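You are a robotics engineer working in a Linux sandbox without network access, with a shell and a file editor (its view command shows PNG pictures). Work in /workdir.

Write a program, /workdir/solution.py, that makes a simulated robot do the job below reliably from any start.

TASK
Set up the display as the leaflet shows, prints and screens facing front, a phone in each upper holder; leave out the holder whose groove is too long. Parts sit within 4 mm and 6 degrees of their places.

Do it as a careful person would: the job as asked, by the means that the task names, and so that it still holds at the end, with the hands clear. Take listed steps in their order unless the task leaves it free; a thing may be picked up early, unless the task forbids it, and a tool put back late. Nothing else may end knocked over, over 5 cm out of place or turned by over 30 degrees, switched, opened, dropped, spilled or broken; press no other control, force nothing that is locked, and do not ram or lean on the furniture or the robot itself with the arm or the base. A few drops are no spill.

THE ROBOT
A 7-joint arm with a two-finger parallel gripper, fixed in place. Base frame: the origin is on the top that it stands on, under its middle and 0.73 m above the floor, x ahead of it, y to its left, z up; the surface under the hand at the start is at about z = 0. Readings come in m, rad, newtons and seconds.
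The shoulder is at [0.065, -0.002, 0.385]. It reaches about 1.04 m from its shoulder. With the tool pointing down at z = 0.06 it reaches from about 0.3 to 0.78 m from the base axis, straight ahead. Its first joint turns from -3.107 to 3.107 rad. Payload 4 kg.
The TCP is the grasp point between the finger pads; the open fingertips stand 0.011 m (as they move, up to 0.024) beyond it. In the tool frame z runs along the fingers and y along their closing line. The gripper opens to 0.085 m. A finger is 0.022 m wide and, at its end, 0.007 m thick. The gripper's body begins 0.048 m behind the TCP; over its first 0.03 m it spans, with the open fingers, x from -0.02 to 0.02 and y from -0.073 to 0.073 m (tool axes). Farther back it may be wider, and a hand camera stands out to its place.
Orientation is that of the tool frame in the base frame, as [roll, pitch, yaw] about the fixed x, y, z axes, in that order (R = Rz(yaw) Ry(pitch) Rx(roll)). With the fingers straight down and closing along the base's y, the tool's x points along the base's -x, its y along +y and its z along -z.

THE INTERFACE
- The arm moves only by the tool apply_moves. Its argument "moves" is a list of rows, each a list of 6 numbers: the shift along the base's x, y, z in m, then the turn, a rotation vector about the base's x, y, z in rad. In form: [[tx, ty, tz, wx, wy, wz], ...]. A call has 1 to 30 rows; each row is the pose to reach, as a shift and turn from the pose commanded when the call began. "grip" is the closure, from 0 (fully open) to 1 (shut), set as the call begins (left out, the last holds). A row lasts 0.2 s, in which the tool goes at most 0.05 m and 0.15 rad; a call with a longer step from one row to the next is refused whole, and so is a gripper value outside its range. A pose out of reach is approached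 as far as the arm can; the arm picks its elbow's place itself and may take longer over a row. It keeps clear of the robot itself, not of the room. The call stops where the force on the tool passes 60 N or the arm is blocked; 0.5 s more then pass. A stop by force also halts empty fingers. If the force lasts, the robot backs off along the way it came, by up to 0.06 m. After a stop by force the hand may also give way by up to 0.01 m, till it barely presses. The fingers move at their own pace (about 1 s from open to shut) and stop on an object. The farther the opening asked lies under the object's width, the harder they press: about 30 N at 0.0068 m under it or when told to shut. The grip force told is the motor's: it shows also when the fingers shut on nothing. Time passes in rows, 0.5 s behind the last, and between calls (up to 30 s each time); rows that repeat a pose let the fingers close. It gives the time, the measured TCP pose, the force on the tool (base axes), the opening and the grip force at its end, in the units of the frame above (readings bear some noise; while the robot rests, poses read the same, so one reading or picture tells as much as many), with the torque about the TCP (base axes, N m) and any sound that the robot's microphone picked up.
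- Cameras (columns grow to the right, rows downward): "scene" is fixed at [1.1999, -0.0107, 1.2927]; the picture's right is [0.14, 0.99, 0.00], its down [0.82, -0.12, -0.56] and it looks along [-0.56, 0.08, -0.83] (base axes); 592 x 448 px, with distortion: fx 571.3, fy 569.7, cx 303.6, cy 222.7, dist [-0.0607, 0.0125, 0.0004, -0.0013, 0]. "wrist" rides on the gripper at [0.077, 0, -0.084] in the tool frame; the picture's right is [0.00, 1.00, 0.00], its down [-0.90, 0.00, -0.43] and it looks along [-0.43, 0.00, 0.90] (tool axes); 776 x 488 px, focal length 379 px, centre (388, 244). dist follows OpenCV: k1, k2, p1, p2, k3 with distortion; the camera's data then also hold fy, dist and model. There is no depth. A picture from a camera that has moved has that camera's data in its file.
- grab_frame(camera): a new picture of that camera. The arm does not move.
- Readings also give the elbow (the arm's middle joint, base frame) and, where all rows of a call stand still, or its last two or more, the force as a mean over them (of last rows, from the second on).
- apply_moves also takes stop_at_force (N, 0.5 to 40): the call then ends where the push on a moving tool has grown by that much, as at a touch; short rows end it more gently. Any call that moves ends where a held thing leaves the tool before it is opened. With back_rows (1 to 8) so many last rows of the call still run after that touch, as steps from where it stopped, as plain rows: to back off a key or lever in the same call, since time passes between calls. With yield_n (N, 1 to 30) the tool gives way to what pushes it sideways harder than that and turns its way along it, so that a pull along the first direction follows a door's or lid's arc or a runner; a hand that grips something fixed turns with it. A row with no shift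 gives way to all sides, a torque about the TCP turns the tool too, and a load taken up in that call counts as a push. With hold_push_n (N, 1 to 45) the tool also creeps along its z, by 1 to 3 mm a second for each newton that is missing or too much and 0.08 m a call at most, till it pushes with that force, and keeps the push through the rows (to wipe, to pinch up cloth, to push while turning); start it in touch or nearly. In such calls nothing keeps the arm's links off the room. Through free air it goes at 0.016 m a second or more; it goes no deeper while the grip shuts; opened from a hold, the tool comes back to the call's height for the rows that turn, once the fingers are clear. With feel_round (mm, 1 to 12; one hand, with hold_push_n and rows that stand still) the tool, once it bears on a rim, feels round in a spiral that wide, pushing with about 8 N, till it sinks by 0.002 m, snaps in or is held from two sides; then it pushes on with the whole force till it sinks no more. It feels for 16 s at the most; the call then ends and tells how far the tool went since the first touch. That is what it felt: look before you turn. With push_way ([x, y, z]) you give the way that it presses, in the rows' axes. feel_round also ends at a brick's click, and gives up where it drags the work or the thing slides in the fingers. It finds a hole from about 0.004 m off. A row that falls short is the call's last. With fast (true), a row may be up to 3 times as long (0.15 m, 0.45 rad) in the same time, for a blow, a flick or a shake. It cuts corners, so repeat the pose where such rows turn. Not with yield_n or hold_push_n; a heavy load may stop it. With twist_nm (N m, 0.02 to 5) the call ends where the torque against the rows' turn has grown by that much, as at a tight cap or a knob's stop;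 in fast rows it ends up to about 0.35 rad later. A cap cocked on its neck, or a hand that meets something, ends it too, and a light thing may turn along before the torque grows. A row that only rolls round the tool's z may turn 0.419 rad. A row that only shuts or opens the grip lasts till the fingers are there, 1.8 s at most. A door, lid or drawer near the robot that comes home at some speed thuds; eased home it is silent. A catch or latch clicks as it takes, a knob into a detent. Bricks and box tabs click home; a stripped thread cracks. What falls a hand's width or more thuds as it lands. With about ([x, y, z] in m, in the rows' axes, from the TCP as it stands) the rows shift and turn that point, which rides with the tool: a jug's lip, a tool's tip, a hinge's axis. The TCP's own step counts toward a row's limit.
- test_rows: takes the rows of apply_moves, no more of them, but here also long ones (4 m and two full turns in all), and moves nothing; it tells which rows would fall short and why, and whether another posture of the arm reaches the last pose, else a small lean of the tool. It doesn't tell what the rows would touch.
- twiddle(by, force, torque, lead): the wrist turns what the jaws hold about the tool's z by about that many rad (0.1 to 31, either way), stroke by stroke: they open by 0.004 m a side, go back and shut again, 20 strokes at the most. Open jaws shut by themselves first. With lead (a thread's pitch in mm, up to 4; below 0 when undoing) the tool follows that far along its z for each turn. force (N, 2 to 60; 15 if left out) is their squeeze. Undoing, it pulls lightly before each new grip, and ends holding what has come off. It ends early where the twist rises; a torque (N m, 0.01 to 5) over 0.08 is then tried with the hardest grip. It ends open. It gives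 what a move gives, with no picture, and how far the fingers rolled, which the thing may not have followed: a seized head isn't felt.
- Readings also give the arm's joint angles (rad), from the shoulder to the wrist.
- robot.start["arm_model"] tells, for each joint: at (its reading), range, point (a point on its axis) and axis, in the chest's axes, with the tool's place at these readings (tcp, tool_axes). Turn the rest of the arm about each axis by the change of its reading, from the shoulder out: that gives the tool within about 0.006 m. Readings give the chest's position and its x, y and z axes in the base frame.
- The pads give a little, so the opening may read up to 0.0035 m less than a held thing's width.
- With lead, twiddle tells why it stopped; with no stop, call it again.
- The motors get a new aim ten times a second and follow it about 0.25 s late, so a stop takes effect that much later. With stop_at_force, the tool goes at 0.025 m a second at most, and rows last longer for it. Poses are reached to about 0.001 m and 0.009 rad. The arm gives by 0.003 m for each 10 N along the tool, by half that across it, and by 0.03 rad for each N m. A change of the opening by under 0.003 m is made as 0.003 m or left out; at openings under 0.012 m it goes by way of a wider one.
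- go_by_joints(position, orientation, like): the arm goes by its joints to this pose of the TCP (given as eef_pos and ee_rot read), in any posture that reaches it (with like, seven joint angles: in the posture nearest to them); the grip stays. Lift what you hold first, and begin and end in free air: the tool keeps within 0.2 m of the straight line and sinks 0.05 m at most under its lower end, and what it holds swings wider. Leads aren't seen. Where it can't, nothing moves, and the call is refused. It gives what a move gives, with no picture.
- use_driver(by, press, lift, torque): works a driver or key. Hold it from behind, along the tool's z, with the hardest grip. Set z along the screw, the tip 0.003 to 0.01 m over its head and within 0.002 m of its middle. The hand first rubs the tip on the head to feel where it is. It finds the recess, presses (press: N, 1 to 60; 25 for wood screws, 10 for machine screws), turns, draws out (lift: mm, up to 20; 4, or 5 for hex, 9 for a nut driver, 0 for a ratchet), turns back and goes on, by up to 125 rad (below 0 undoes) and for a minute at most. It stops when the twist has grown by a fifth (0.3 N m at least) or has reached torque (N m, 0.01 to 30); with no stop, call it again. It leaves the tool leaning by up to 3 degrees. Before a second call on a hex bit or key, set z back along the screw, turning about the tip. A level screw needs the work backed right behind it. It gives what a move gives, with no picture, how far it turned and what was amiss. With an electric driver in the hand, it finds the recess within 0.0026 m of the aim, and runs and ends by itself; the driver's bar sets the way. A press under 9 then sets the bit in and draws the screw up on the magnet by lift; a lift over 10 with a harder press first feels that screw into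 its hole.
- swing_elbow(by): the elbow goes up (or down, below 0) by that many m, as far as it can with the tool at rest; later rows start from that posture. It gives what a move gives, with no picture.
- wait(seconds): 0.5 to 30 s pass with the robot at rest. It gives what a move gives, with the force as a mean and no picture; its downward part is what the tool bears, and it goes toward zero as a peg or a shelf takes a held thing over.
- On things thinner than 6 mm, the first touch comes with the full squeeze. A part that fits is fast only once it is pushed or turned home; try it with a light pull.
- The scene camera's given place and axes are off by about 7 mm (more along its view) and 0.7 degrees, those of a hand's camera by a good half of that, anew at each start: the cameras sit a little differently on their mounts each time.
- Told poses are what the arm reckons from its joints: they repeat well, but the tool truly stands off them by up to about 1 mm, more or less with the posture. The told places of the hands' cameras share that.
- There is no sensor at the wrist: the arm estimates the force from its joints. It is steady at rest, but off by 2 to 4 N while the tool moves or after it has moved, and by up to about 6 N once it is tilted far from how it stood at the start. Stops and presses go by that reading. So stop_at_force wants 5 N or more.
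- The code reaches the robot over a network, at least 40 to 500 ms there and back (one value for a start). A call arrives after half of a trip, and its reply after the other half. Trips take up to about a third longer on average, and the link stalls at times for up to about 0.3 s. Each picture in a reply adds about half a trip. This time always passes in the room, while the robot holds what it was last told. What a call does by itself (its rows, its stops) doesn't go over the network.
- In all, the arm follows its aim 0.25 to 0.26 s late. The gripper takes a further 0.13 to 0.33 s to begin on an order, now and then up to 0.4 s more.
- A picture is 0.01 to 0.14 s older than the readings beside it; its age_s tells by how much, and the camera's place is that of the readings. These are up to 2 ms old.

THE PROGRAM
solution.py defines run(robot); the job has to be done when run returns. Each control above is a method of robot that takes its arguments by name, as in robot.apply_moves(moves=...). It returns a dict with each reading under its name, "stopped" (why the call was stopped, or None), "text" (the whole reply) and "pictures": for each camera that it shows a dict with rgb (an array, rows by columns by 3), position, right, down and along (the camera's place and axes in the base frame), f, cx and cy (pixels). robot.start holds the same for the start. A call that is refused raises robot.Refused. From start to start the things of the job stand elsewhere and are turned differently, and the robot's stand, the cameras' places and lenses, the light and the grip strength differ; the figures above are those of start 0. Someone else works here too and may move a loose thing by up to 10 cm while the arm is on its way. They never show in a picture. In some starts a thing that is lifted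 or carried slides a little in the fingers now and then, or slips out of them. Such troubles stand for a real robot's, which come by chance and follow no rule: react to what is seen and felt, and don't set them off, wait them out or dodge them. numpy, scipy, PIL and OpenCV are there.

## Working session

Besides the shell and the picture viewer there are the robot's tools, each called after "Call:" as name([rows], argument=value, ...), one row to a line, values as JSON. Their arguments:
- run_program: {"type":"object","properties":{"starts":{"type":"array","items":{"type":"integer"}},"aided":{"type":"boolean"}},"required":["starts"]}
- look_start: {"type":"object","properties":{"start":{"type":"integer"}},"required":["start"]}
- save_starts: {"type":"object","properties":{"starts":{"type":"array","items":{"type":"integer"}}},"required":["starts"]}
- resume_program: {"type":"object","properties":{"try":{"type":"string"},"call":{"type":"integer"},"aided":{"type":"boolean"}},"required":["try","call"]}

Start 0 reads:
clock: 0.0
eef_pos: [0.1902, 0.4186, 0.3495]
ee_rot: [3.141, 0.0, -3.141]
force: [0.0, 0.0, 0.0]
wrist_torque: [0.0, 0.0, 0.0]
width: 0.0852
grip_force: 0.1
joint angles: [1.199, 0.363, -0.094, 1.6, 0.037, 1.182, 1.84]
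elbow: [0.1193, 0.1368, 0.7782]
chest position: [0.0002, 0.0, 0.3849]
chest axes: [[1.0, 0.0004, 0.0], [-0.0004, 1.0, 0.0], [0.0, 0.0, 1.0]]
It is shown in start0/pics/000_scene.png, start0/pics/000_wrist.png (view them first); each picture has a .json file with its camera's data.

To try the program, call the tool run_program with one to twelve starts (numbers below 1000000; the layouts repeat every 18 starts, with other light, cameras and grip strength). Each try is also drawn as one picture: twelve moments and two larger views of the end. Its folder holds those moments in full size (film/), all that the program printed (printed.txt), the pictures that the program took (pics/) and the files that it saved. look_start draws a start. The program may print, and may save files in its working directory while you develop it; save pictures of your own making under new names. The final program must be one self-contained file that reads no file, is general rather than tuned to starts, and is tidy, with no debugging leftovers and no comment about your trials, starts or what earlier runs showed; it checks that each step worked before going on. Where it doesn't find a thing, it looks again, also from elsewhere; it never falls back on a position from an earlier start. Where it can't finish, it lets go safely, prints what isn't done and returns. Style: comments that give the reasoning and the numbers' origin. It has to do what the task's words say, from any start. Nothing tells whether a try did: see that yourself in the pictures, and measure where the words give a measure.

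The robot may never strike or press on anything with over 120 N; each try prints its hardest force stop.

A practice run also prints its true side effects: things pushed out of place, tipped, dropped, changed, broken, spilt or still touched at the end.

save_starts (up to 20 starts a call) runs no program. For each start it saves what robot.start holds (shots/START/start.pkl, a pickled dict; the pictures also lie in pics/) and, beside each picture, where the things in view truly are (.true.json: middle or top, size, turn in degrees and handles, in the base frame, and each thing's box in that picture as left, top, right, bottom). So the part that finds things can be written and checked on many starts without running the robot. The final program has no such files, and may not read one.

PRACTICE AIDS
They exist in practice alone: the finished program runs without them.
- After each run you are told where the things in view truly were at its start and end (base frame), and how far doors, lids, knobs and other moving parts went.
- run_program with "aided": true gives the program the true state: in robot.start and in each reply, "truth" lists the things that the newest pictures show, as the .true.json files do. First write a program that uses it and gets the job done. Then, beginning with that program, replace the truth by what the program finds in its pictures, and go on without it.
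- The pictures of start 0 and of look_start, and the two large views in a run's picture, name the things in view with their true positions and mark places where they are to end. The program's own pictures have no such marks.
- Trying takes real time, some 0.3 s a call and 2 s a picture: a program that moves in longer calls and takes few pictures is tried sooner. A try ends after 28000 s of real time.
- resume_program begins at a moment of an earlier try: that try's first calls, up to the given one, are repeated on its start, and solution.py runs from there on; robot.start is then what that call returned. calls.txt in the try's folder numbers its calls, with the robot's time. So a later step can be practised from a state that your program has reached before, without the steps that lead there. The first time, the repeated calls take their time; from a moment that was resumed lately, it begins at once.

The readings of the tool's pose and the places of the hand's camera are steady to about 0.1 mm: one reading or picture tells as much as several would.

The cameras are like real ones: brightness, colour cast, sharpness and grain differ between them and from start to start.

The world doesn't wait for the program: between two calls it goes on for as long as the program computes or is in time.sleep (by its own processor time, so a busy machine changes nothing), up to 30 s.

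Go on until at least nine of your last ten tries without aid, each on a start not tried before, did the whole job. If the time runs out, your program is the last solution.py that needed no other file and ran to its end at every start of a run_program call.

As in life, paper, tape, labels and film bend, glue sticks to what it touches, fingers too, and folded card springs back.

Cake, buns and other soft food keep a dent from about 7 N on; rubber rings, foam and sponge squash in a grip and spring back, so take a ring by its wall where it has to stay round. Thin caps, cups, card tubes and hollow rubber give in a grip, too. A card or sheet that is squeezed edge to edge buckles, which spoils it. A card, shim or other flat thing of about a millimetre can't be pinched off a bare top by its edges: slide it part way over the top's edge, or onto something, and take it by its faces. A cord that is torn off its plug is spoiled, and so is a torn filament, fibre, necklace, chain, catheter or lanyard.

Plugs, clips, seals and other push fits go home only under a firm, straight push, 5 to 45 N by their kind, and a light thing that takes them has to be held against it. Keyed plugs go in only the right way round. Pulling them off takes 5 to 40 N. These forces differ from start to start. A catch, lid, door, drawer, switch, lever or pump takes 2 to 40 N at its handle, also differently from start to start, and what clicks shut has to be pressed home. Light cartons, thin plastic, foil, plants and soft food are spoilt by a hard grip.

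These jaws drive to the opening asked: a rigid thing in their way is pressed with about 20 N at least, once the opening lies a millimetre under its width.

```bash
cd /workdir && ls -laR . | head -50 && cat start0/pics/*.json && nproc && free -g && python3 -c "import cv2, scipy, numpy; print(cv2.__version__, scipy.__version__, numpy.__version__)"
```

```text
.:
total 16
drwxr-xr-x  4 agent agent 4096 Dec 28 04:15 .
drwxr-xr-x 22 root  root  4096 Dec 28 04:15 ..
drwxr-xr-x  2 agent agent 4096 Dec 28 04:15 pics
drwxr-xr-x  3 agent agent 4096 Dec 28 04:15 start0

./pics:
total 8
drwxr-xr-x 2 agent agent 4096 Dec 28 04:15 .
drwxr-xr-x 4 agent agent 4096 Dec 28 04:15 ..

./start0:
total 12
drwxr-xr-x 3 agent agent 4096 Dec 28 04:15 .
drwxr-xr-x 4 agent agent 4096 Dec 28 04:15 ..
drwxr-xr-x 2 agent agent 4096 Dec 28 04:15 pics

./start0/pics:
total 996
drwxr-xr-x 2 agent agent   4096 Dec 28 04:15 .
drwxr-xr-x 3 agent agent   4096 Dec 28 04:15 ..
-rw-r--r-- 1 agent agent    277 Jan  1  1970 000_scene.json
-rw-r--r-- 1 agent agent 395929 Jan  1  1970 000_scene.png
-rw-r--r-- 1 agent agent    193 Jan  1  1970 000_wrist.json
-rw-r--r-- 1 agent agent 603150 Jan  1  1970 000_wrist.png
{"position": [1.1999, -0.0107, 1.2927], "right": [0.1404, 0.9901, 0.0], "down": [0.8197, -0.1163, -0.5609], "along": [-0.5554, 0.0788, -0.8279], "f": 571.3, "cx": 303.6, "cy": 222.7, "fy": 569.7, "dist": [-0.0607, 0.0125, 0.0004, -0.0013, 0], "model": "radial", "age_s": 0.023}{"position": [0.1131, 0.4183, 0.4344], "right": [-0.002, 1.0, 0.0002], "down": [0.9026, 0.0017, 0.4304], "along": [0.4305, 0.001, -0.9026], "f": 378.7, "cx": 388.0, "cy": 244.0, "age_s": 0.043}2
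               total        used        free      shared  buff/cache   available
Mem:               3           0           3           0           0           3
Swap:              0           0           0
4.12.0 1.16.1 2.3.5
```

View /workdir/start0/pics/000_scene.png

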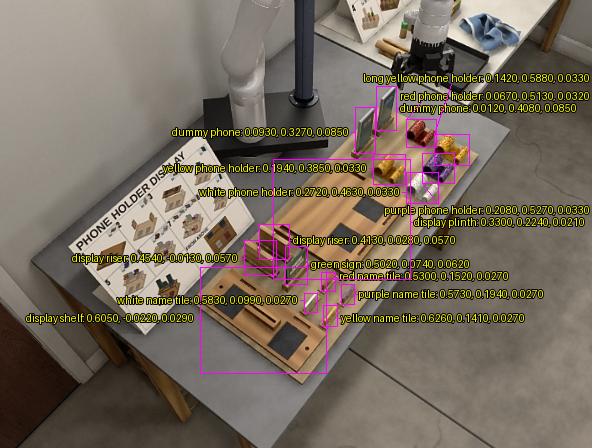

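View /workdir/start0/pics/000_wrist.png

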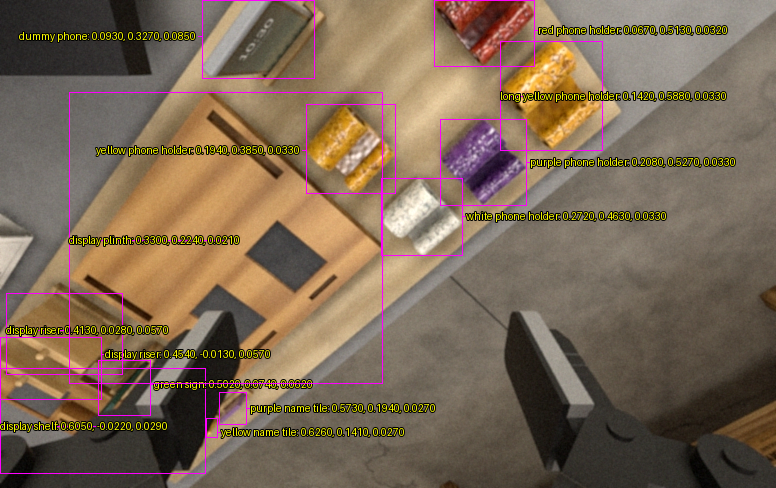

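Call:
save_starts(starts=[0,1,2,3,4,5,6,7,8,9,10,11,12,13,14,15,16,17])

```text
shots/0: start.pkl, pics/000_scene.true.json, pics/000_wrist.true.json
shots/1: start.pkl, pics/000_scene.true.json, pics/000_wrist.true.json
shots/2: start.pkl, pics/000_scene.true.json, pics/000_wrist.true.json
shots/3: start.pkl, pics/000_scene.true.json, pics/000_wrist.true.json
shots/4: start.pkl, pics/000_scene.true.json, pics/000_wrist.true.json
shots/5: start.pkl, pics/000_scene.true.json, pics/000_wrist.true.json
shots/6: start.pkl, pics/000_scene.true.json, pics/000_wrist.true.json
shots/7: start.pkl, pics/000_scene.true.json, pics/000_wrist.true.json
shots/8: start.pkl, pics/000_scene.true.json, pics/000_wrist.true.json
shots/9: start.pkl, pics/000_scene.true.json, pics/000_wrist.true.json
shots/10: start.pkl, pics/000_scene.true.json, pics/000_wrist.true.json
shots/11: start.pkl, pics/000_scene.true.json, pics/000_wrist.true.json
shots/12: start.pkl, pics/000_scene.true.json, pics/000_wrist.true.json
shots/13: start.pkl, pics/000_scene.true.json, pics/000_wrist.true.json
shots/14: start.pkl, pics/000_scene.true.json, pics/000_wrist.true.json
shots/15: start.pkl, pics/000_scene.true.json, pics/000_wrist.true.json
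shots/16: start.pkl, pics/000_scene.true.json, pics/000_wrist.true.json
shots/17: start.pkl, pics/000_scene.true.json, pics/000_wrist.true.json
```

Call:
look_start(start=1)

```text
clock: 0.0
eef_pos: [0.25, 0.4595, 0.2808]
ee_rot: [3.14, 0.0, -3.14]
force: [0.0, 0.0, 0.0]
wrist_torque: [0.0, 0.0, 0.0]
width: 0.0853
grip_force: 0.1
joint angles: [1.075, 0.564, -0.159, 1.517, 0.096, 1.068, 1.887]
elbow: [0.1711, 0.1951, 0.7412]
chest position: [-0.0001, -0.0001, 0.3848]
chest axes: [[1.0, 0.0004, 0.0], [-0.0004, 1.0, 0.0], [0.0, 0.0, 1.0]]
pictures: runs/002_start1/pics/000_scene.png, runs/002_start1/pics/000_wrist.png
```

```bash
cd /workdir && ls -R shots/0 runs && cat shots/0/pics/000_scene.true.json && echo && cat shots/0/pics/000_wrist.true.json | head -c 1500; python3 -c "
import pickle
d=pickle.load(open('shots/0/start.pkl','rb'))
for k,v in d.items():
    if k=='pictures':
        for c,p in v.items(): print(c,{a:(b if a!='rgb' else b.shape) for a,b in p.items()})
    else: print(k,v)
"
```

```text
runs:
002_start1

runs/002_start1:
pics

runs/002_start1/pics:
000_scene.json
000_scene.png
000_wrist.json
000_wrist.png

shots/0:
pics
start.pkl

shots/0/pics:
000_scene.json
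000_scene.png
000_scene.true.json
000_wrist.json
000_wrist.png
000_wrist.true.json
{"time_s": 0.0, "things": [{"name": "display riser", "centre": [0.454, -0.013, 0.057], "size": [0.012, 0.09, 0.089], "yaw": 135.0, "tilt": 0, "foot_top_z": [0.012, 0.101], "box": [244, 240, 276, 275]}, {"name": "display riser", "centre": [0.413, 0.028, 0.057], "size": [0.012, 0.09, 0.089], "yaw": 135.0, "tilt": 0, "foot_top_z": [0.012, 0.101], "box": [259, 224, 289, 259]}, {"name": "display shelf", "centre": [0.605, -0.022, 0.029], "size": [0.3, 0.118, 0.034], "yaw": -135.0, "tilt": 0, "foot_top_z": [0.012, 0.046], "box": [200, 267, 326, 373]}, {"name": "green sign", "centre": [0.502, 0.074, 0.062], "size": [0.08, 0.006, 0.1], "yaw": 135.0, "tilt": 0, "foot_top_z": [0.012, 0.112], "box": [285, 246, 307, 284]}, {"name": "dummy phone", "centre": [0.093, 0.327, 0.085], "size": [0.071, 0.01, 0.146], "yaw": 135.0, "tilt": 0, "foot_top_z": [0.012, 0.158], "box": [355, 107, 375, 153]}, {"name": "yellow phone holder", "centre": [0.194, 0.385, 0.033], "size": [0.074, 0.06, 0.041], "yaw": 45.0, "tilt": 0, "foot_top_z": [0.012, 0.053], "box": [373, 154, 405, 184]}, {"name": "yellow name tile", "centre": [0.626, 0.141, 0.027], "size": [0.048, 0.006, 0.03], "yaw": 135.0, "tilt": 0, "foot_top_z": [0.012, 0.042], "box": [323, 305, 337, 326]}, {"name": "dummy phone", "centre": [0.012, 0.408, 0.085], "size": [0.071, 0.01, 0.146], "yaw": 135.0, "tilt": 0, "foot_top_z": [0.012, 0.158], "box": [376, 86, 396, 130]}, {"name": "purple phone holder", "centre": [0.208, 0.527, 0.033], "size": [0.074, 0.06, 0.041], "yaw": 45.0, "tilt": 0, "foot_top_z": [0.012, 0.053], "box": [422, 153, 454, 183]}, {"name": "purple name tile", "centre": [0.573, 0.194, 0.027], "size": [0.048, 0.006, 0.03], "yaw": 135.0, "tilt": 0, "foot_top_z":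 [0.012, 0.042], "box": [341, 284, 354, 304]}, {"name": "white phone holder", "centre": [0.272, 0.463, 0.033], "size": [0.074, 0.06, 0.041], "yaw": 45.0, "tilt": 0, "foot_top_z": [0.012, 0.053], "box": [406, 172, 438, 203]}, {"name": "white name tile", "centre": [0.583, 0.099, 0.027], "size": [0.048, 0.006, 0.03], "yaw": 135.0, "tilt": 0, "foot_top_z": [0.012, 0.042], "box": [304, 293, 317, 312]}, {"name": "red phone holder", "centre": [0.067, 0.513, 0.032], "size": [0.073, 0.06, 0.041], "yaw": 45.0, "tilt": 0, "foot_top_z": [0.012, 0.053], "box": [406, 119, 436, 147]}, {"name": "red name tile", "centre": [0.53, 0.152, 0.027], "size": [0.048, 0.006, 0.03], "yaw": 135.0, "tilt": 0, "foot_top_z": [0.012, 0.042], "box": [321, 272, 335, 291]}, {"name": "long yellow phone holder", "centre": [0.142, 0.588, 0.033], "size": [0.086, 0.06, 0.041], "yaw": 45.0, "tilt": 0, "foot_top_z": [0.012, 0.053], "box": [434, 134, 469, 165]}, {"name": "display plinth", "centre": [0.33, 0.224, 0.021], "size": [0.3, 0.245, 0.018], "yaw": 135.0, "tilt": 0, "foot_top_z": [0.012, 0.03], "box": [273, 159, 410, 279]}]}
{"time_s": 0.0, "things": [{"name": "display riser", "centre": [0.454, -0.013, 0.057], "size": [0.012, 0.09, 0.089], "yaw": 135.0, "tilt": 0, "foot_top_z": [0.012, 0.101], "box": [0, 337, 101, 399]}, {"name": "display riser", "centre": [0.413, 0.028, 0.057], "size": [0.012, 0.09, 0.089], "yaw": 135.0, "tilt": 0, "foot_top_z": [0.012, 0.101], "box": [6, 293, 122, 374]}, {"name": "display shelf", "centre": [0.605, -0.022, 0.029], "size": [0.3, 0.118, 0.034], "yaw": -135.0, "tilt": 0, "foot_top_z": [0.012, 0.046], "box": [0, 368, 205, 473]}, {"name": "green sign", "centre": [0.502, 0.074, 0.062], "size": [0.08, 0.006, 0.1], "yaw": 135.0, "tilt": 0, "foot_top_z": [0.012, 0.112], "box": [98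, 360, 150, 415]}, {"name": "dummy phone", "centre": [0.093, 0.327, 0.085], "size": [0.071, 0.01, 0.146], "yaw": 135.0, "tilt": 0, "foot_top_z": [0.012, 0.158], "box": [202, 0, 314, 78]}, {"name": "yellow phone holder", "centre": [0.194, 0.385, 0.033], "size": [0.074, 0.06, 0.041], "yaw": 45.0, "tilt": 0, "foot_top_z": [0.012, 0.053], "box": [306, 104, 395, 193]}, {"name": "yellow name tile", "centre": [0.626, 0.141, 0.027], "size": [0.048, 0.006, 0.03], "yaw": 135.0, "tilt": 0, "foot_top_z": [0.012, 0.042], "box": [206, 418, 217, 437]}, {"name": "dummy phone", "centre": [0.012, 0.408, 0.085], "size": [0.071, 0.01, 0.146], "yaw": 135.0, "tilt": 0, "foot_top_z": [0.012, 0.158]}, {"name": "purple phone holder", "centre": [0.208, 0.527, 0.033], "size": [0.074, 0.06, 0.041], "yaw": 45.0, "tilt": 0, stopped None
text clock: 0.0
eef_pos: [0.1902, 0.4186, 0.3495]
ee_rot: [3.141, 0.0, -3.141]
force: [0.0, 0.0, 0.0]
wrist_torque: [0.0, 0.0, 0.0]
width: 0.0852
grip_force: 0.1
joint angles: [1.199, 0.363, -0.094, 1.6, 0.037, 1.182, 1.84]
elbow: [0.1193, 0.1368, 0.7782]
chest position: [0.0002, 0.0, 0.3849]
chest axes: [[1.0, 0.0004, 0.0], [-0.0004, 1.0, 0.0], [0.0, 0.0, 1.0]]
clock 0.0
eef_pos [0.1902, 0.4186, 0.3495]
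ee_rot [3.141, 0.0, -3.141]
force [0.0, 0.0, 0.0]
wrist_torque [0.0, 0.0, 0.0]
width 0.0852
grip_force 0.1
joint angles [1.199, 0.363, -0.094, 1.6, 0.037, 1.182, 1.84]
elbow [0.1193, 0.1368, 0.7782]
chest position [0.0002, 0.0, 0.3849]
chest axes [[1.0, 0.0004, 0.0], [-0.0004, 1.0, 0.0], [0.0, 0.0, 1.0]]
scene {'position': array([ 1.1999, -0.0107,  1.2927]), 'right': array([0.1404, 0.9901, 0.    ]), 'down': array([ 0.8197, -0.1163, -0.5609]), 'along': array([-0.5554,  0.0788, -0.8279]), 'f': 571.3, 'cx': 303.6, 'cy': 222.7, 'fy': 569.7, 'dist': array([-0.0607,  0.0125,  0.0004, -0.0013,  0.    ]), 'model': 'radial', 'age_s': 0.023, 'rgb': (448, 592, 3)}
wrist {'position': array([0.1131, 0.4183, 0.4344]), 'right': array([-2.e-03,  1.e+00,  2.e-04]), 'down': array([0.9026, 0.0017, 0.4304]), 'along': array([ 0.4305,  0.001 , -0.9026]), 'f': 378.7, 'cx': 388.0, 'cy': 244.0, 'age_s': 0.043, 'rgb': (488, 776, 3)}
arm_model {'at': [1.19834, 0.36268, -0.09495, 1.60012, 0.03718, 1.18072, 1.83993], 'range': [[-3.05433, 3.05433], [-2.19911, 2.19911], [-3.05433, 3.05433], [0.03491, 2.53073], [-3.05433, 3.05433], [-2.04204, 2.04204], [-3.05433, 3.05433]], 'point': [[0.06, 0.0, -0.1283], [0.065, -0.002, 0.0], [0.0981, 0.0652, 0.1967], [0.1191, 0.1365, 0.3936], [0.1644, 0.3241, 0.3146], [0.1903, 0.4186, 0.2743], [0.1903, 0.4186, 0.1068]], 'axis': [[0.0, 0.0, 1.0], [-0.9315, 0.3638, 0.0], [-0.1291, -0.3304, -0.935], [-0.9595, 0.2796, 0.0336], [-0.2465, -0.8914, 0.3804], [-0.9639, 0.2662, -0.0007], [-0.0006, 0.0003, 1.0]], 'slides': [False, False, False, False, False, False, False], 'tcp': [0.1903, 0.4185, -0.0352], 'tool_axes': [[-1.0, 0.0003, -0.0006], [0.0003, 1.0, -0.0003], [0.0006, -0.0003, -1.0]]}
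```

View /workdir/runs/002_start1/pics/000_scene.png

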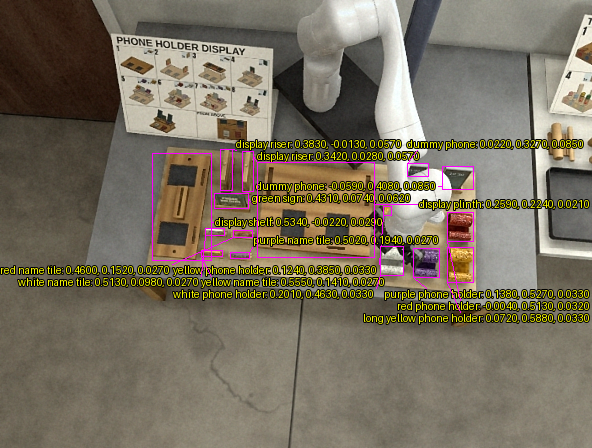

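View /workdir/runs/002_start1/pics/000_wrist.png

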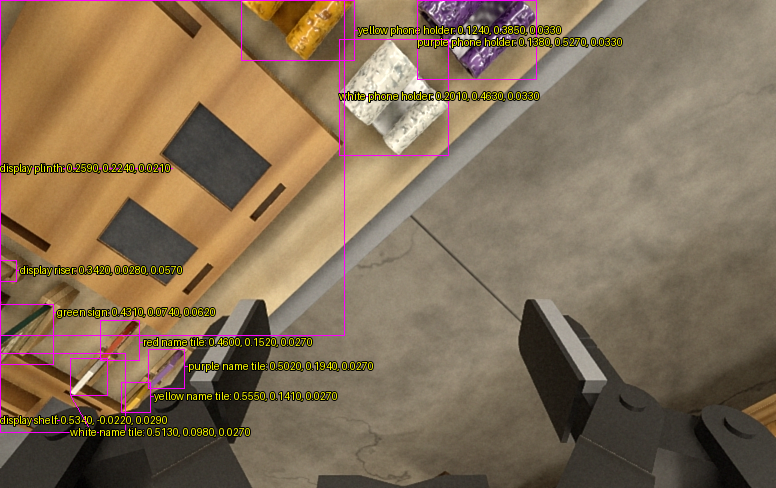

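```bash
cd /workdir && cat > lay.py <<'E'
import json,pickle,numpy as np
for s in range(18):
    t=json.load(open(f'shots/{s}/pics/000_scene.true.json'))['things']
    w=json.load(open(f'shots/{s}/pics/000_wrist.true.json'))['things']
    d=pickle.load(open(f'shots/{s}/start.pkl','rb'))
    pl=[x for x in t+w if x['name']=='display plinth'][0]
    a=np.radians(pl['yaw']);R=np.array([[np.cos(a),np.sin(a)],[-np.sin(a),np.cos(a)]])
    print('START',s,'plinth',pl['centre'],pl['yaw'],pl['size'],'eef',d['eef_pos'],d['ee_rot'],'cam',d['pictures']['scene']['position'], d['pictures']['scene']['rgb'].shape,d['pictures']['wrist']['rgb'].shape,d['pictures']['wrist']['f'], len(t))
    for x in t:
        p=R@(np.array(x['centre'][:2])-pl['centre'][:2])
        print('    %-26s %6.3f %6.3f z %.3f yaw %6.1f tilt %s size %s'%(x['name'],p[0],p[1],x['centre'][2],(x['yaw']-pl['yaw']+180)%360-180,x['tilt'],x['size']), {k:v for k,v in x.items() if k not in('name','centre','size','yaw','tilt','foot_top_z','box')} or '')
E
python3 lay.py | head -110; python3 lay.py | grep START
```

```text
START 0 plinth [0.33, 0.224, 0.021] 135.0 [0.3, 0.245, 0.018] eef [0.1902, 0.4186, 0.3495] [3.141, 0.0, -3.141] cam [ 1.1999 -0.0107  1.2927] (448, 592, 3) (488, 776, 3) 378.7 16
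    display riser              -0.255  0.080 z 0.057 yaw    0.0 tilt 0 size [0.012, 0.09, 0.089] 
    display riser              -0.197  0.080 z 0.057 yaw    0.0 tilt 0 size [0.012, 0.09, 0.089] 
    display shelf              -0.368 -0.021 z 0.029 yaw   90.0 tilt 0 size [0.3, 0.118, 0.034] 
    green sign                 -0.228 -0.016 z 0.062 yaw    0.0 tilt 0 size [0.08, 0.006, 0.1] 
    dummy phone                 0.240  0.095 z 0.085 yaw    0.0 tilt 0 size [0.071, 0.01, 0.146] 
    yellow phone holder         0.210 -0.018 z 0.033 yaw  -90.0 tilt 0 size [0.074, 0.06, 0.041] 
    yellow name tile           -0.268 -0.151 z 0.027 yaw    0.0 tilt 0 size [0.048, 0.006, 0.03] 
    dummy phone                 0.355  0.095 z 0.085 yaw    0.0 tilt 0 size [0.071, 0.01, 0.146] 
    purple phone holder         0.301 -0.128 z 0.033 yaw  -90.0 tilt 0 size [0.074, 0.06, 0.041] 
    purple name tile           -0.193 -0.151 z 0.027 yaw    0.0 tilt 0 size [0.048, 0.006, 0.03] 
    white phone holder          0.210 -0.128 z 0.033 yaw  -90.0 tilt 0 size [0.074, 0.06, 0.041] 
    white name tile            -0.267 -0.091 z 0.027 yaw    0.0 tilt 0 size [0.048, 0.006, 0.03] 
    red phone holder            0.390 -0.018 z 0.032 yaw  -90.0 tilt 0 size [0.073, 0.06, 0.041] 
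    red name tile              -0.192 -0.091 z 0.027 yaw    0.0 tilt 0 size [0.048, 0.006, 0.03] 
    long yellow phone holder    0.390 -0.124 z 0.033 yaw  -90.0 tilt 0 size [0.086, 0.06, 0.041] 
    display plinth              0.000  0.000 z 0.021 yaw    0.0 tilt 0 size [0.3, 0.245, 0.018] 
START 1 plinth [0.259, 0.224, 0.021] 135.0 [0.3, 0.245, 0.018] eef [0.25, 0.4595, 0.2808] [3.14, 0.0, -3.14] cam [0.6286 0.5918 1.4964] (448, 592, 3) (488, 776, 3) 378.7 16
    display riser              -0.255  0.080 z 0.057 yaw    0.0 tilt 0 size [0.012, 0.09, 0.089] 
    display riser              -0.197  0.080 z 0.057 yaw    0.0 tilt 0 size [0.012, 0.09, 0.089] 
    display shelf              -0.368 -0.021 z 0.029 yaw   90.0 tilt 0 size [0.3, 0.118, 0.034] 
    green sign                 -0.228 -0.016 z 0.062 yaw    0.0 tilt 0 size [0.08, 0.006, 0.1] 
    dummy phone                 0.240  0.095 z 0.085 yaw    0.0 tilt 0 size [0.071, 0.01, 0.146] 
    yellow phone holder         0.209 -0.018 z 0.033 yaw  -90.0 tilt 0 size [0.074, 0.06, 0.041] 
    yellow name tile           -0.268 -0.151 z 0.027 yaw    0.0 tilt 0 size [0.048, 0.006, 0.03] 
    dummy phone                 0.355  0.095 z 0.085 yaw    0.0 tilt 0 size [0.071, 0.01, 0.146] 
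    purple phone holder         0.300 -0.129 z 0.033 yaw  -90.0 tilt 0 size [0.074, 0.06, 0.041] 
    purple name tile           -0.193 -0.151 z 0.027 yaw    0.0 tilt 0 size [0.048, 0.006, 0.03] 
    white phone holder          0.210 -0.128 z 0.033 yaw  -90.0 tilt 0 size [0.074, 0.06, 0.041] 
    white name tile            -0.269 -0.091 z 0.027 yaw    0.0 tilt 0 size [0.048, 0.006, 0.03] 
    red phone holder            0.390 -0.018 z 0.032 yaw  -90.0 tilt 0 size [0.073, 0.06, 0.041] 
    red name tile              -0.193 -0.091 z 0.027 yaw    0.0 tilt 0 size [0.048, 0.006, 0.03] 
    long yellow phone holder    0.390 -0.125 z 0.033 yaw  -90.0 tilt 0 size [0.086, 0.06, 0.041] 
    display plinth              0.000  0.000 z 0.021 yaw    0.0 tilt 0 size [0.3, 0.245, 0.018] 
START 2 plinth [0.366, 0.189, 0.021] 135.0 [0.3, 0.245, 0.018] eef [0.498, 0.2159, 0.3465] [-3.141, -0.002, 3.142] cam [0.6927 0.5249 1.4913] (448, 592, 3) (488, 776, 3) 378.7 16
    display riser              -0.255  0.081 z 0.057 yaw    0.0 tilt 0 size [0.012, 0.09, 0.089] 
    display riser              -0.197  0.081 z 0.057 yaw    0.0 tilt 0 size [0.012, 0.09, 0.089] 
    display shelf              -0.368 -0.020 z 0.029 yaw   90.0 tilt 0 size [0.3, 0.118, 0.034] 
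    green sign                 -0.228 -0.014 z 0.062 yaw    0.0 tilt 0 size [0.08, 0.006, 0.1] 
    dummy phone                 0.240  0.095 z 0.085 yaw    0.0 tilt 0 size [0.071, 0.01, 0.146] 
    yellow phone holder         0.205 -0.016 z 0.033 yaw  100.0 tilt 0 size [0.074, 0.06, 0.041] 
    yellow name tile           -0.268 -0.149 z 0.027 yaw    0.0 tilt 0 size [0.048, 0.006, 0.03] 
    dummy phone                 0.356  0.095 z 0.085 yaw    0.0 tilt 0 size [0.071, 0.01, 0.146] 
    purple phone holder         0.301 -0.128 z 0.033 yaw  -90.0 tilt 0 size [0.074, 0.06, 0.041] 
    purple name tile           -0.193 -0.149 z 0.027 yaw    0.0 tilt 0 size [0.048, 0.006, 0.03] 
    white phone holder          0.210 -0.128 z 0.033 yaw  -90.0 tilt 0 size [0.074, 0.06, 0.041] 
    white name tile            -0.268 -0.090 z 0.027 yaw    0.0 tilt 0 size [0.048, 0.006, 0.03] 
    red phone holder            0.385 -0.006 z 0.032 yaw -155.0 tilt 0 size [0.073, 0.06, 0.041] 
    red name tile              -0.193 -0.090 z 0.027 yaw    0.0 tilt 0 size [0.048, 0.006, 0.03] 
    display plinth              0.000  0.000 z 0.021 yaw    0.0 tilt 0 size [0.3, 0.245, 0.018] 
    display ware board          0.000 -0.020 z 0.021 yaw    0.0 tilt 0 size [0.88, 0.35, 0.042] 
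START 3 plinth [0.26, 0.224, 0.021] 135.0 [0.3, 0.245, 0.018] eef [0.3096, 0.3358, 0.325] [-3.141, 0.002, -3.14] cam [0.6219 0.4416 1.4958] (448, 592, 3) (488, 776, 3) 378.7 16
    display riser              -0.255  0.081 z 0.057 yaw    0.0 tilt 0 size [0.012, 0.09, 0.089] 
    display riser              -0.197  0.081 z 0.057 yaw    0.0 tilt 0 size [0.012, 0.09, 0.089] 
    display shelf              -0.422 -0.008 z 0.029 yaw  -98.0 tilt 0 size [0.3, 0.118, 0.034] 
    green sign                 -0.227 -0.015 z 0.062 yaw    0.0 tilt 0 size [0.08, 0.006, 0.1] 
    dummy phone                 0.240  0.095 z 0.085 yaw    0.0 tilt 0 size [0.071, 0.01, 0.146] 
    yellow phone holder         0.210 -0.018 z 0.033 yaw  -90.0 tilt 0 size [0.074, 0.06, 0.041] 
    yellow name tile           -0.267 -0.150 z 0.027 yaw    0.0 tilt 0 size [0.048, 0.006, 0.03] 
    dummy phone                 0.356  0.095 z 0.085 yaw    0.0 tilt 0 size [0.071, 0.01, 0.146] 
    purple phone holder         0.301 -0.128 z 0.033 yaw  -90.0 tilt 0 size [0.074, 0.06, 0.041] 
    purple name tile           -0.192 -0.150 z 0.027 yaw    0.0 tilt 0 size [0.048, 0.006, 0.03] 
    white phone holder          0.211 -0.127 z 0.033 yaw  -90.0 tilt 0 size [0.074, 0.06, 0.041] 
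    white name tile            -0.268 -0.090 z 0.027 yaw    0.0 tilt 0 size [0.048, 0.006, 0.03] 
    red phone holder            0.382 -0.001 z 0.032 yaw    4.0 tilt 0 size [0.073, 0.06, 0.041] 
    red name tile              -0.193 -0.090 z 0.027 yaw    0.0 tilt 0 size [0.048, 0.006, 0.03] 
    display plinth              0.000  0.000 z 0.021 yaw    0.0 tilt 0 size [0.3, 0.245, 0.018] 
    display ware board         -0.000 -0.020 z 0.021 yaw    0.0 tilt 0 size [0.88, 0.35, 0.042] 
START 4 plinth [0.292, -0.075, 0.021] 90.0 [0.3, 0.245, 0.018] eef [0.5165, -0.1689, 0.3335] [3.141, 0.0, 3.142] cam [ 0.8723 -0.1297  1.4578] (448, 592, 3) (488, 776, 3) 378.7 16
    display riser              -0.255  0.080 z 0.057 yaw    0.0 tilt 0 size [0.012, 0.09, 0.089] 
    display riser              -0.197  0.080 z 0.057 yaw    0.0 tilt 0 size [0.012, 0.09, 0.089] 
    display shelf              -0.421 -0.047 z 0.029 yaw  -69.0 tilt 0 size [0.3, 0.118, 0.034] 
    green sign                 -0.228 -0.015 z 0.062 yaw    0.0 tilt 0 size [0.08, 0.006, 0.1] 
    dummy phone                 0.240  0.095 z 0.085 yaw    0.0 tilt 0 size [0.071, 0.01, 0.146] 
    yellow phone holder         0.210 -0.018 z 0.033 yaw  -90.0 tilt 0 size [0.074, 0.06, 0.041] 
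    yellow name tile           -0.268 -0.150 z 0.027 yaw    0.0 tilt 0 size [0.048, 0.006, 0.03] 
    dummy phone                 0.355  0.095 z 0.085 yaw    0.0 tilt 0 size [0.071, 0.01, 0.146] 
    purple phone holder         0.292 -0.099 z 0.033 yaw -101.0 tilt 0 size [0.074, 0.06, 0.041] 
    purple name tile           -0.193 -0.150 z 0.027 yaw    0.0 tilt 0 size [0.048, 0.006, 0.03] 
    white phone holder          0.210 -0.128 z 0.033 yaw  -90.0 tilt 0 size [0.074, 0.06, 0.041] 
    white name tile            -0.268 -0.090 z 0.027 yaw    0.0 tilt 0 size [0.048, 0.006, 0.03] 
    red phone holder            0.391 -0.005 z 0.032 yaw -136.0 tilt 0 size [0.073, 0.06, 0.041] 
    red name tile              -0.193 -0.090 z 0.027 yaw    0.0 tilt 0 size [0.048, 0.006, 0.03] 
    display plinth              0.000  0.000 z 0.021 yaw    0.0 tilt 0 size [0.3, 0.245, 0.018] 
    display ware board          0.000 -0.020 z 0.021 yaw    0.0 tilt 0 size [0.88, 0.35, 0.042] 
START 5 plinth [0.292, -0.025, 0.021] 90.0 [0.3, 0.245, 0.018] eef [0.4592, 0.1943, 0.359] [-3.141, 0.002, 3.14] cam [ 0.6774 -0.2828  1.142 ] (448, 592, 3) (488, 776, 3) 378.7 16
    display riser              -0.255  0.080 z 0.057 yaw    0.0 tilt 0 size [0.012, 0.09, 0.089] 
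    display riser              -0.197  0.080 z 0.057 yaw    0.0 tilt 0 size [0.012, 0.09, 0.089] 
    display shelf              -0.368 -0.020 z 0.029 yaw   90.0 tilt 0 size [0.3, 0.118, 0.034] 
    green sign                 -0.228 -0.015 z 0.062 yaw    0.0 tilt 0 size [0.08, 0.006, 0.1] 
    dummy phone                 0.240  0.095 z 0.085 yaw    0.0 tilt 0 size [0.071, 0.01, 0.146] 
    yellow phone holder         0.210 -0.018 z 0.033 yaw  -90.0 tilt 0 size [0.074, 0.06, 0.041] 
    yellow name tile           -0.268 -0.150 z 0.027 yaw    0.0 tilt 0 size [0.048, 0.006, 0.03] 
    dummy phone                 0.355  0.095 z 0.085 yaw    0.0 tilt 0 size [0.071, 0.01, 0.146] 
    purple phone holder         0.300 -0.128 z 0.033 yaw  -90.0 tilt 0 size [0.074, 0.06, 0.041] 
    purple name tile           -0.193 -0.150 z 0.027 yaw    0.0 tilt 0 size [0.048, 0.006, 0.03] 
    white phone holder          0.210 -0.128 z 0.033 yaw  -90.0 tilt 0 size [0.074, 0.06, 0.041] 
    white name tile            -0.268 -0.090 z 0.027 yaw    0.0 tilt 0 size [0.048, 0.006, 0.03] 
    red phone holder            0.401 -0.012 z 0.032 yaw  178.0 tilt 0 size [0.073, 0.06, 0.041] 
    red name tile              -0.193 -0.090 z 0.027 yaw    0.0 tilt 0 size [0.048, 0.006, 0.03] 
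    long yellow phone holder    0.390 -0.125 z 0.033 yaw  -90.0 tilt 0 size [0.086, 0.06, 0.041] 
    display plinth              0.000  0.000 z 0.021 yaw    0.0 tilt 0 size [0.3, 0.245, 0.018] 
START 0 plinth [0.33, 0.224, 0.021] 135.0 [0.3, 0.245, 0.018] eef [0.1902, 0.4186, 0.3495] [3.141, 0.0, -3.141] cam [ 1.1999 -0.0107  1.2927] (448, 592, 3) (488, 776, 3) 378.7 16
START 1 plinth [0.259, 0.224, 0.021] 135.0 [0.3, 0.245, 0.018] eef [0.25, 0.4595, 0.2808] [3.14, 0.0, -3.14] cam [0.6286 0.5918 1.4964] (448, 592, 3) (488, 776, 3) 378.7 16
START 2 plinth [0.366, 0.189, 0.021] 135.0 [0.3, 0.245, 0.018] eef [0.498, 0.2159, 0.3465] [-3.141, -0.002, 3.142] cam [0.6927 0.5249 1.4913] (448, 592, 3) (488, 776, 3) 378.7 16
START 3 plinth [0.26, 0.224, 0.021] 135.0 [0.3, 0.245, 0.018] eef [0.3096, 0.3358, 0.325] [-3.141, 0.002, -3.14] cam [0.6219 0.4416 1.4958] (448, 592, 3) (488, 776, 3) 378.7 16
START 4 plinth [0.292, -0.075, 0.021] 90.0 [0.3, 0.245, 0.018] eef [0.5165, -0.1689, 0.3335] [3.141, 0.0, 3.142] cam [ 0.8723 -0.1297  1.4578] (448, 592, 3) (488, 776, 3) 378.7 16
START 5 plinth [0.292, -0.025, 0.021] 90.0 [0.3, 0.245, 0.018] eef [0.4592, 0.1943, 0.359] [-3.141, 0.002, 3.14] cam [ 0.6774 -0.2828  1.142 ] (448, 592, 3) (488, 776, 3) 378.7 16Traceback (most recent call last):
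  File "/workdir/lay.py", line 6, in <module>
    pl=[x for x in t+w if x['name']=='display plinth'][0]
       ~~~~~~~~~~~~~~~~~~~~~~~~~~~~~~~~~~~~~~~~~~~~~~~^^^
IndexError: list index out of range
Traceback (most recent call last):
  File "/workdir/lay.py", line 6, in <module>
    pl=[x for x in t+w if x['name']=='display plinth'][0]
       ~~~~~~~~~~~~~~~~~~~~~~~~~~~~~~~~~~~~~~~~~~~~~~~^^^
IndexError: list index out of range
```

```bash
cd /workdir && python3 -c "
import cv2,numpy as np,pickle
for k in range(2):
    ims=[cv2.resize(pickle.load(open(f'shots/{s}/start.pkl','rb'))['pictures']['scene']['rgb'][:,:,::-1],(592,448)) for s in range(9*k,9*k+9)]
    cv2.imwrite(f'pics/all{k}.png',np.vstack([np.hstack(ims[i*3:i*3+3]) for i in range(3)]))
"
```

```text
(no output)
```

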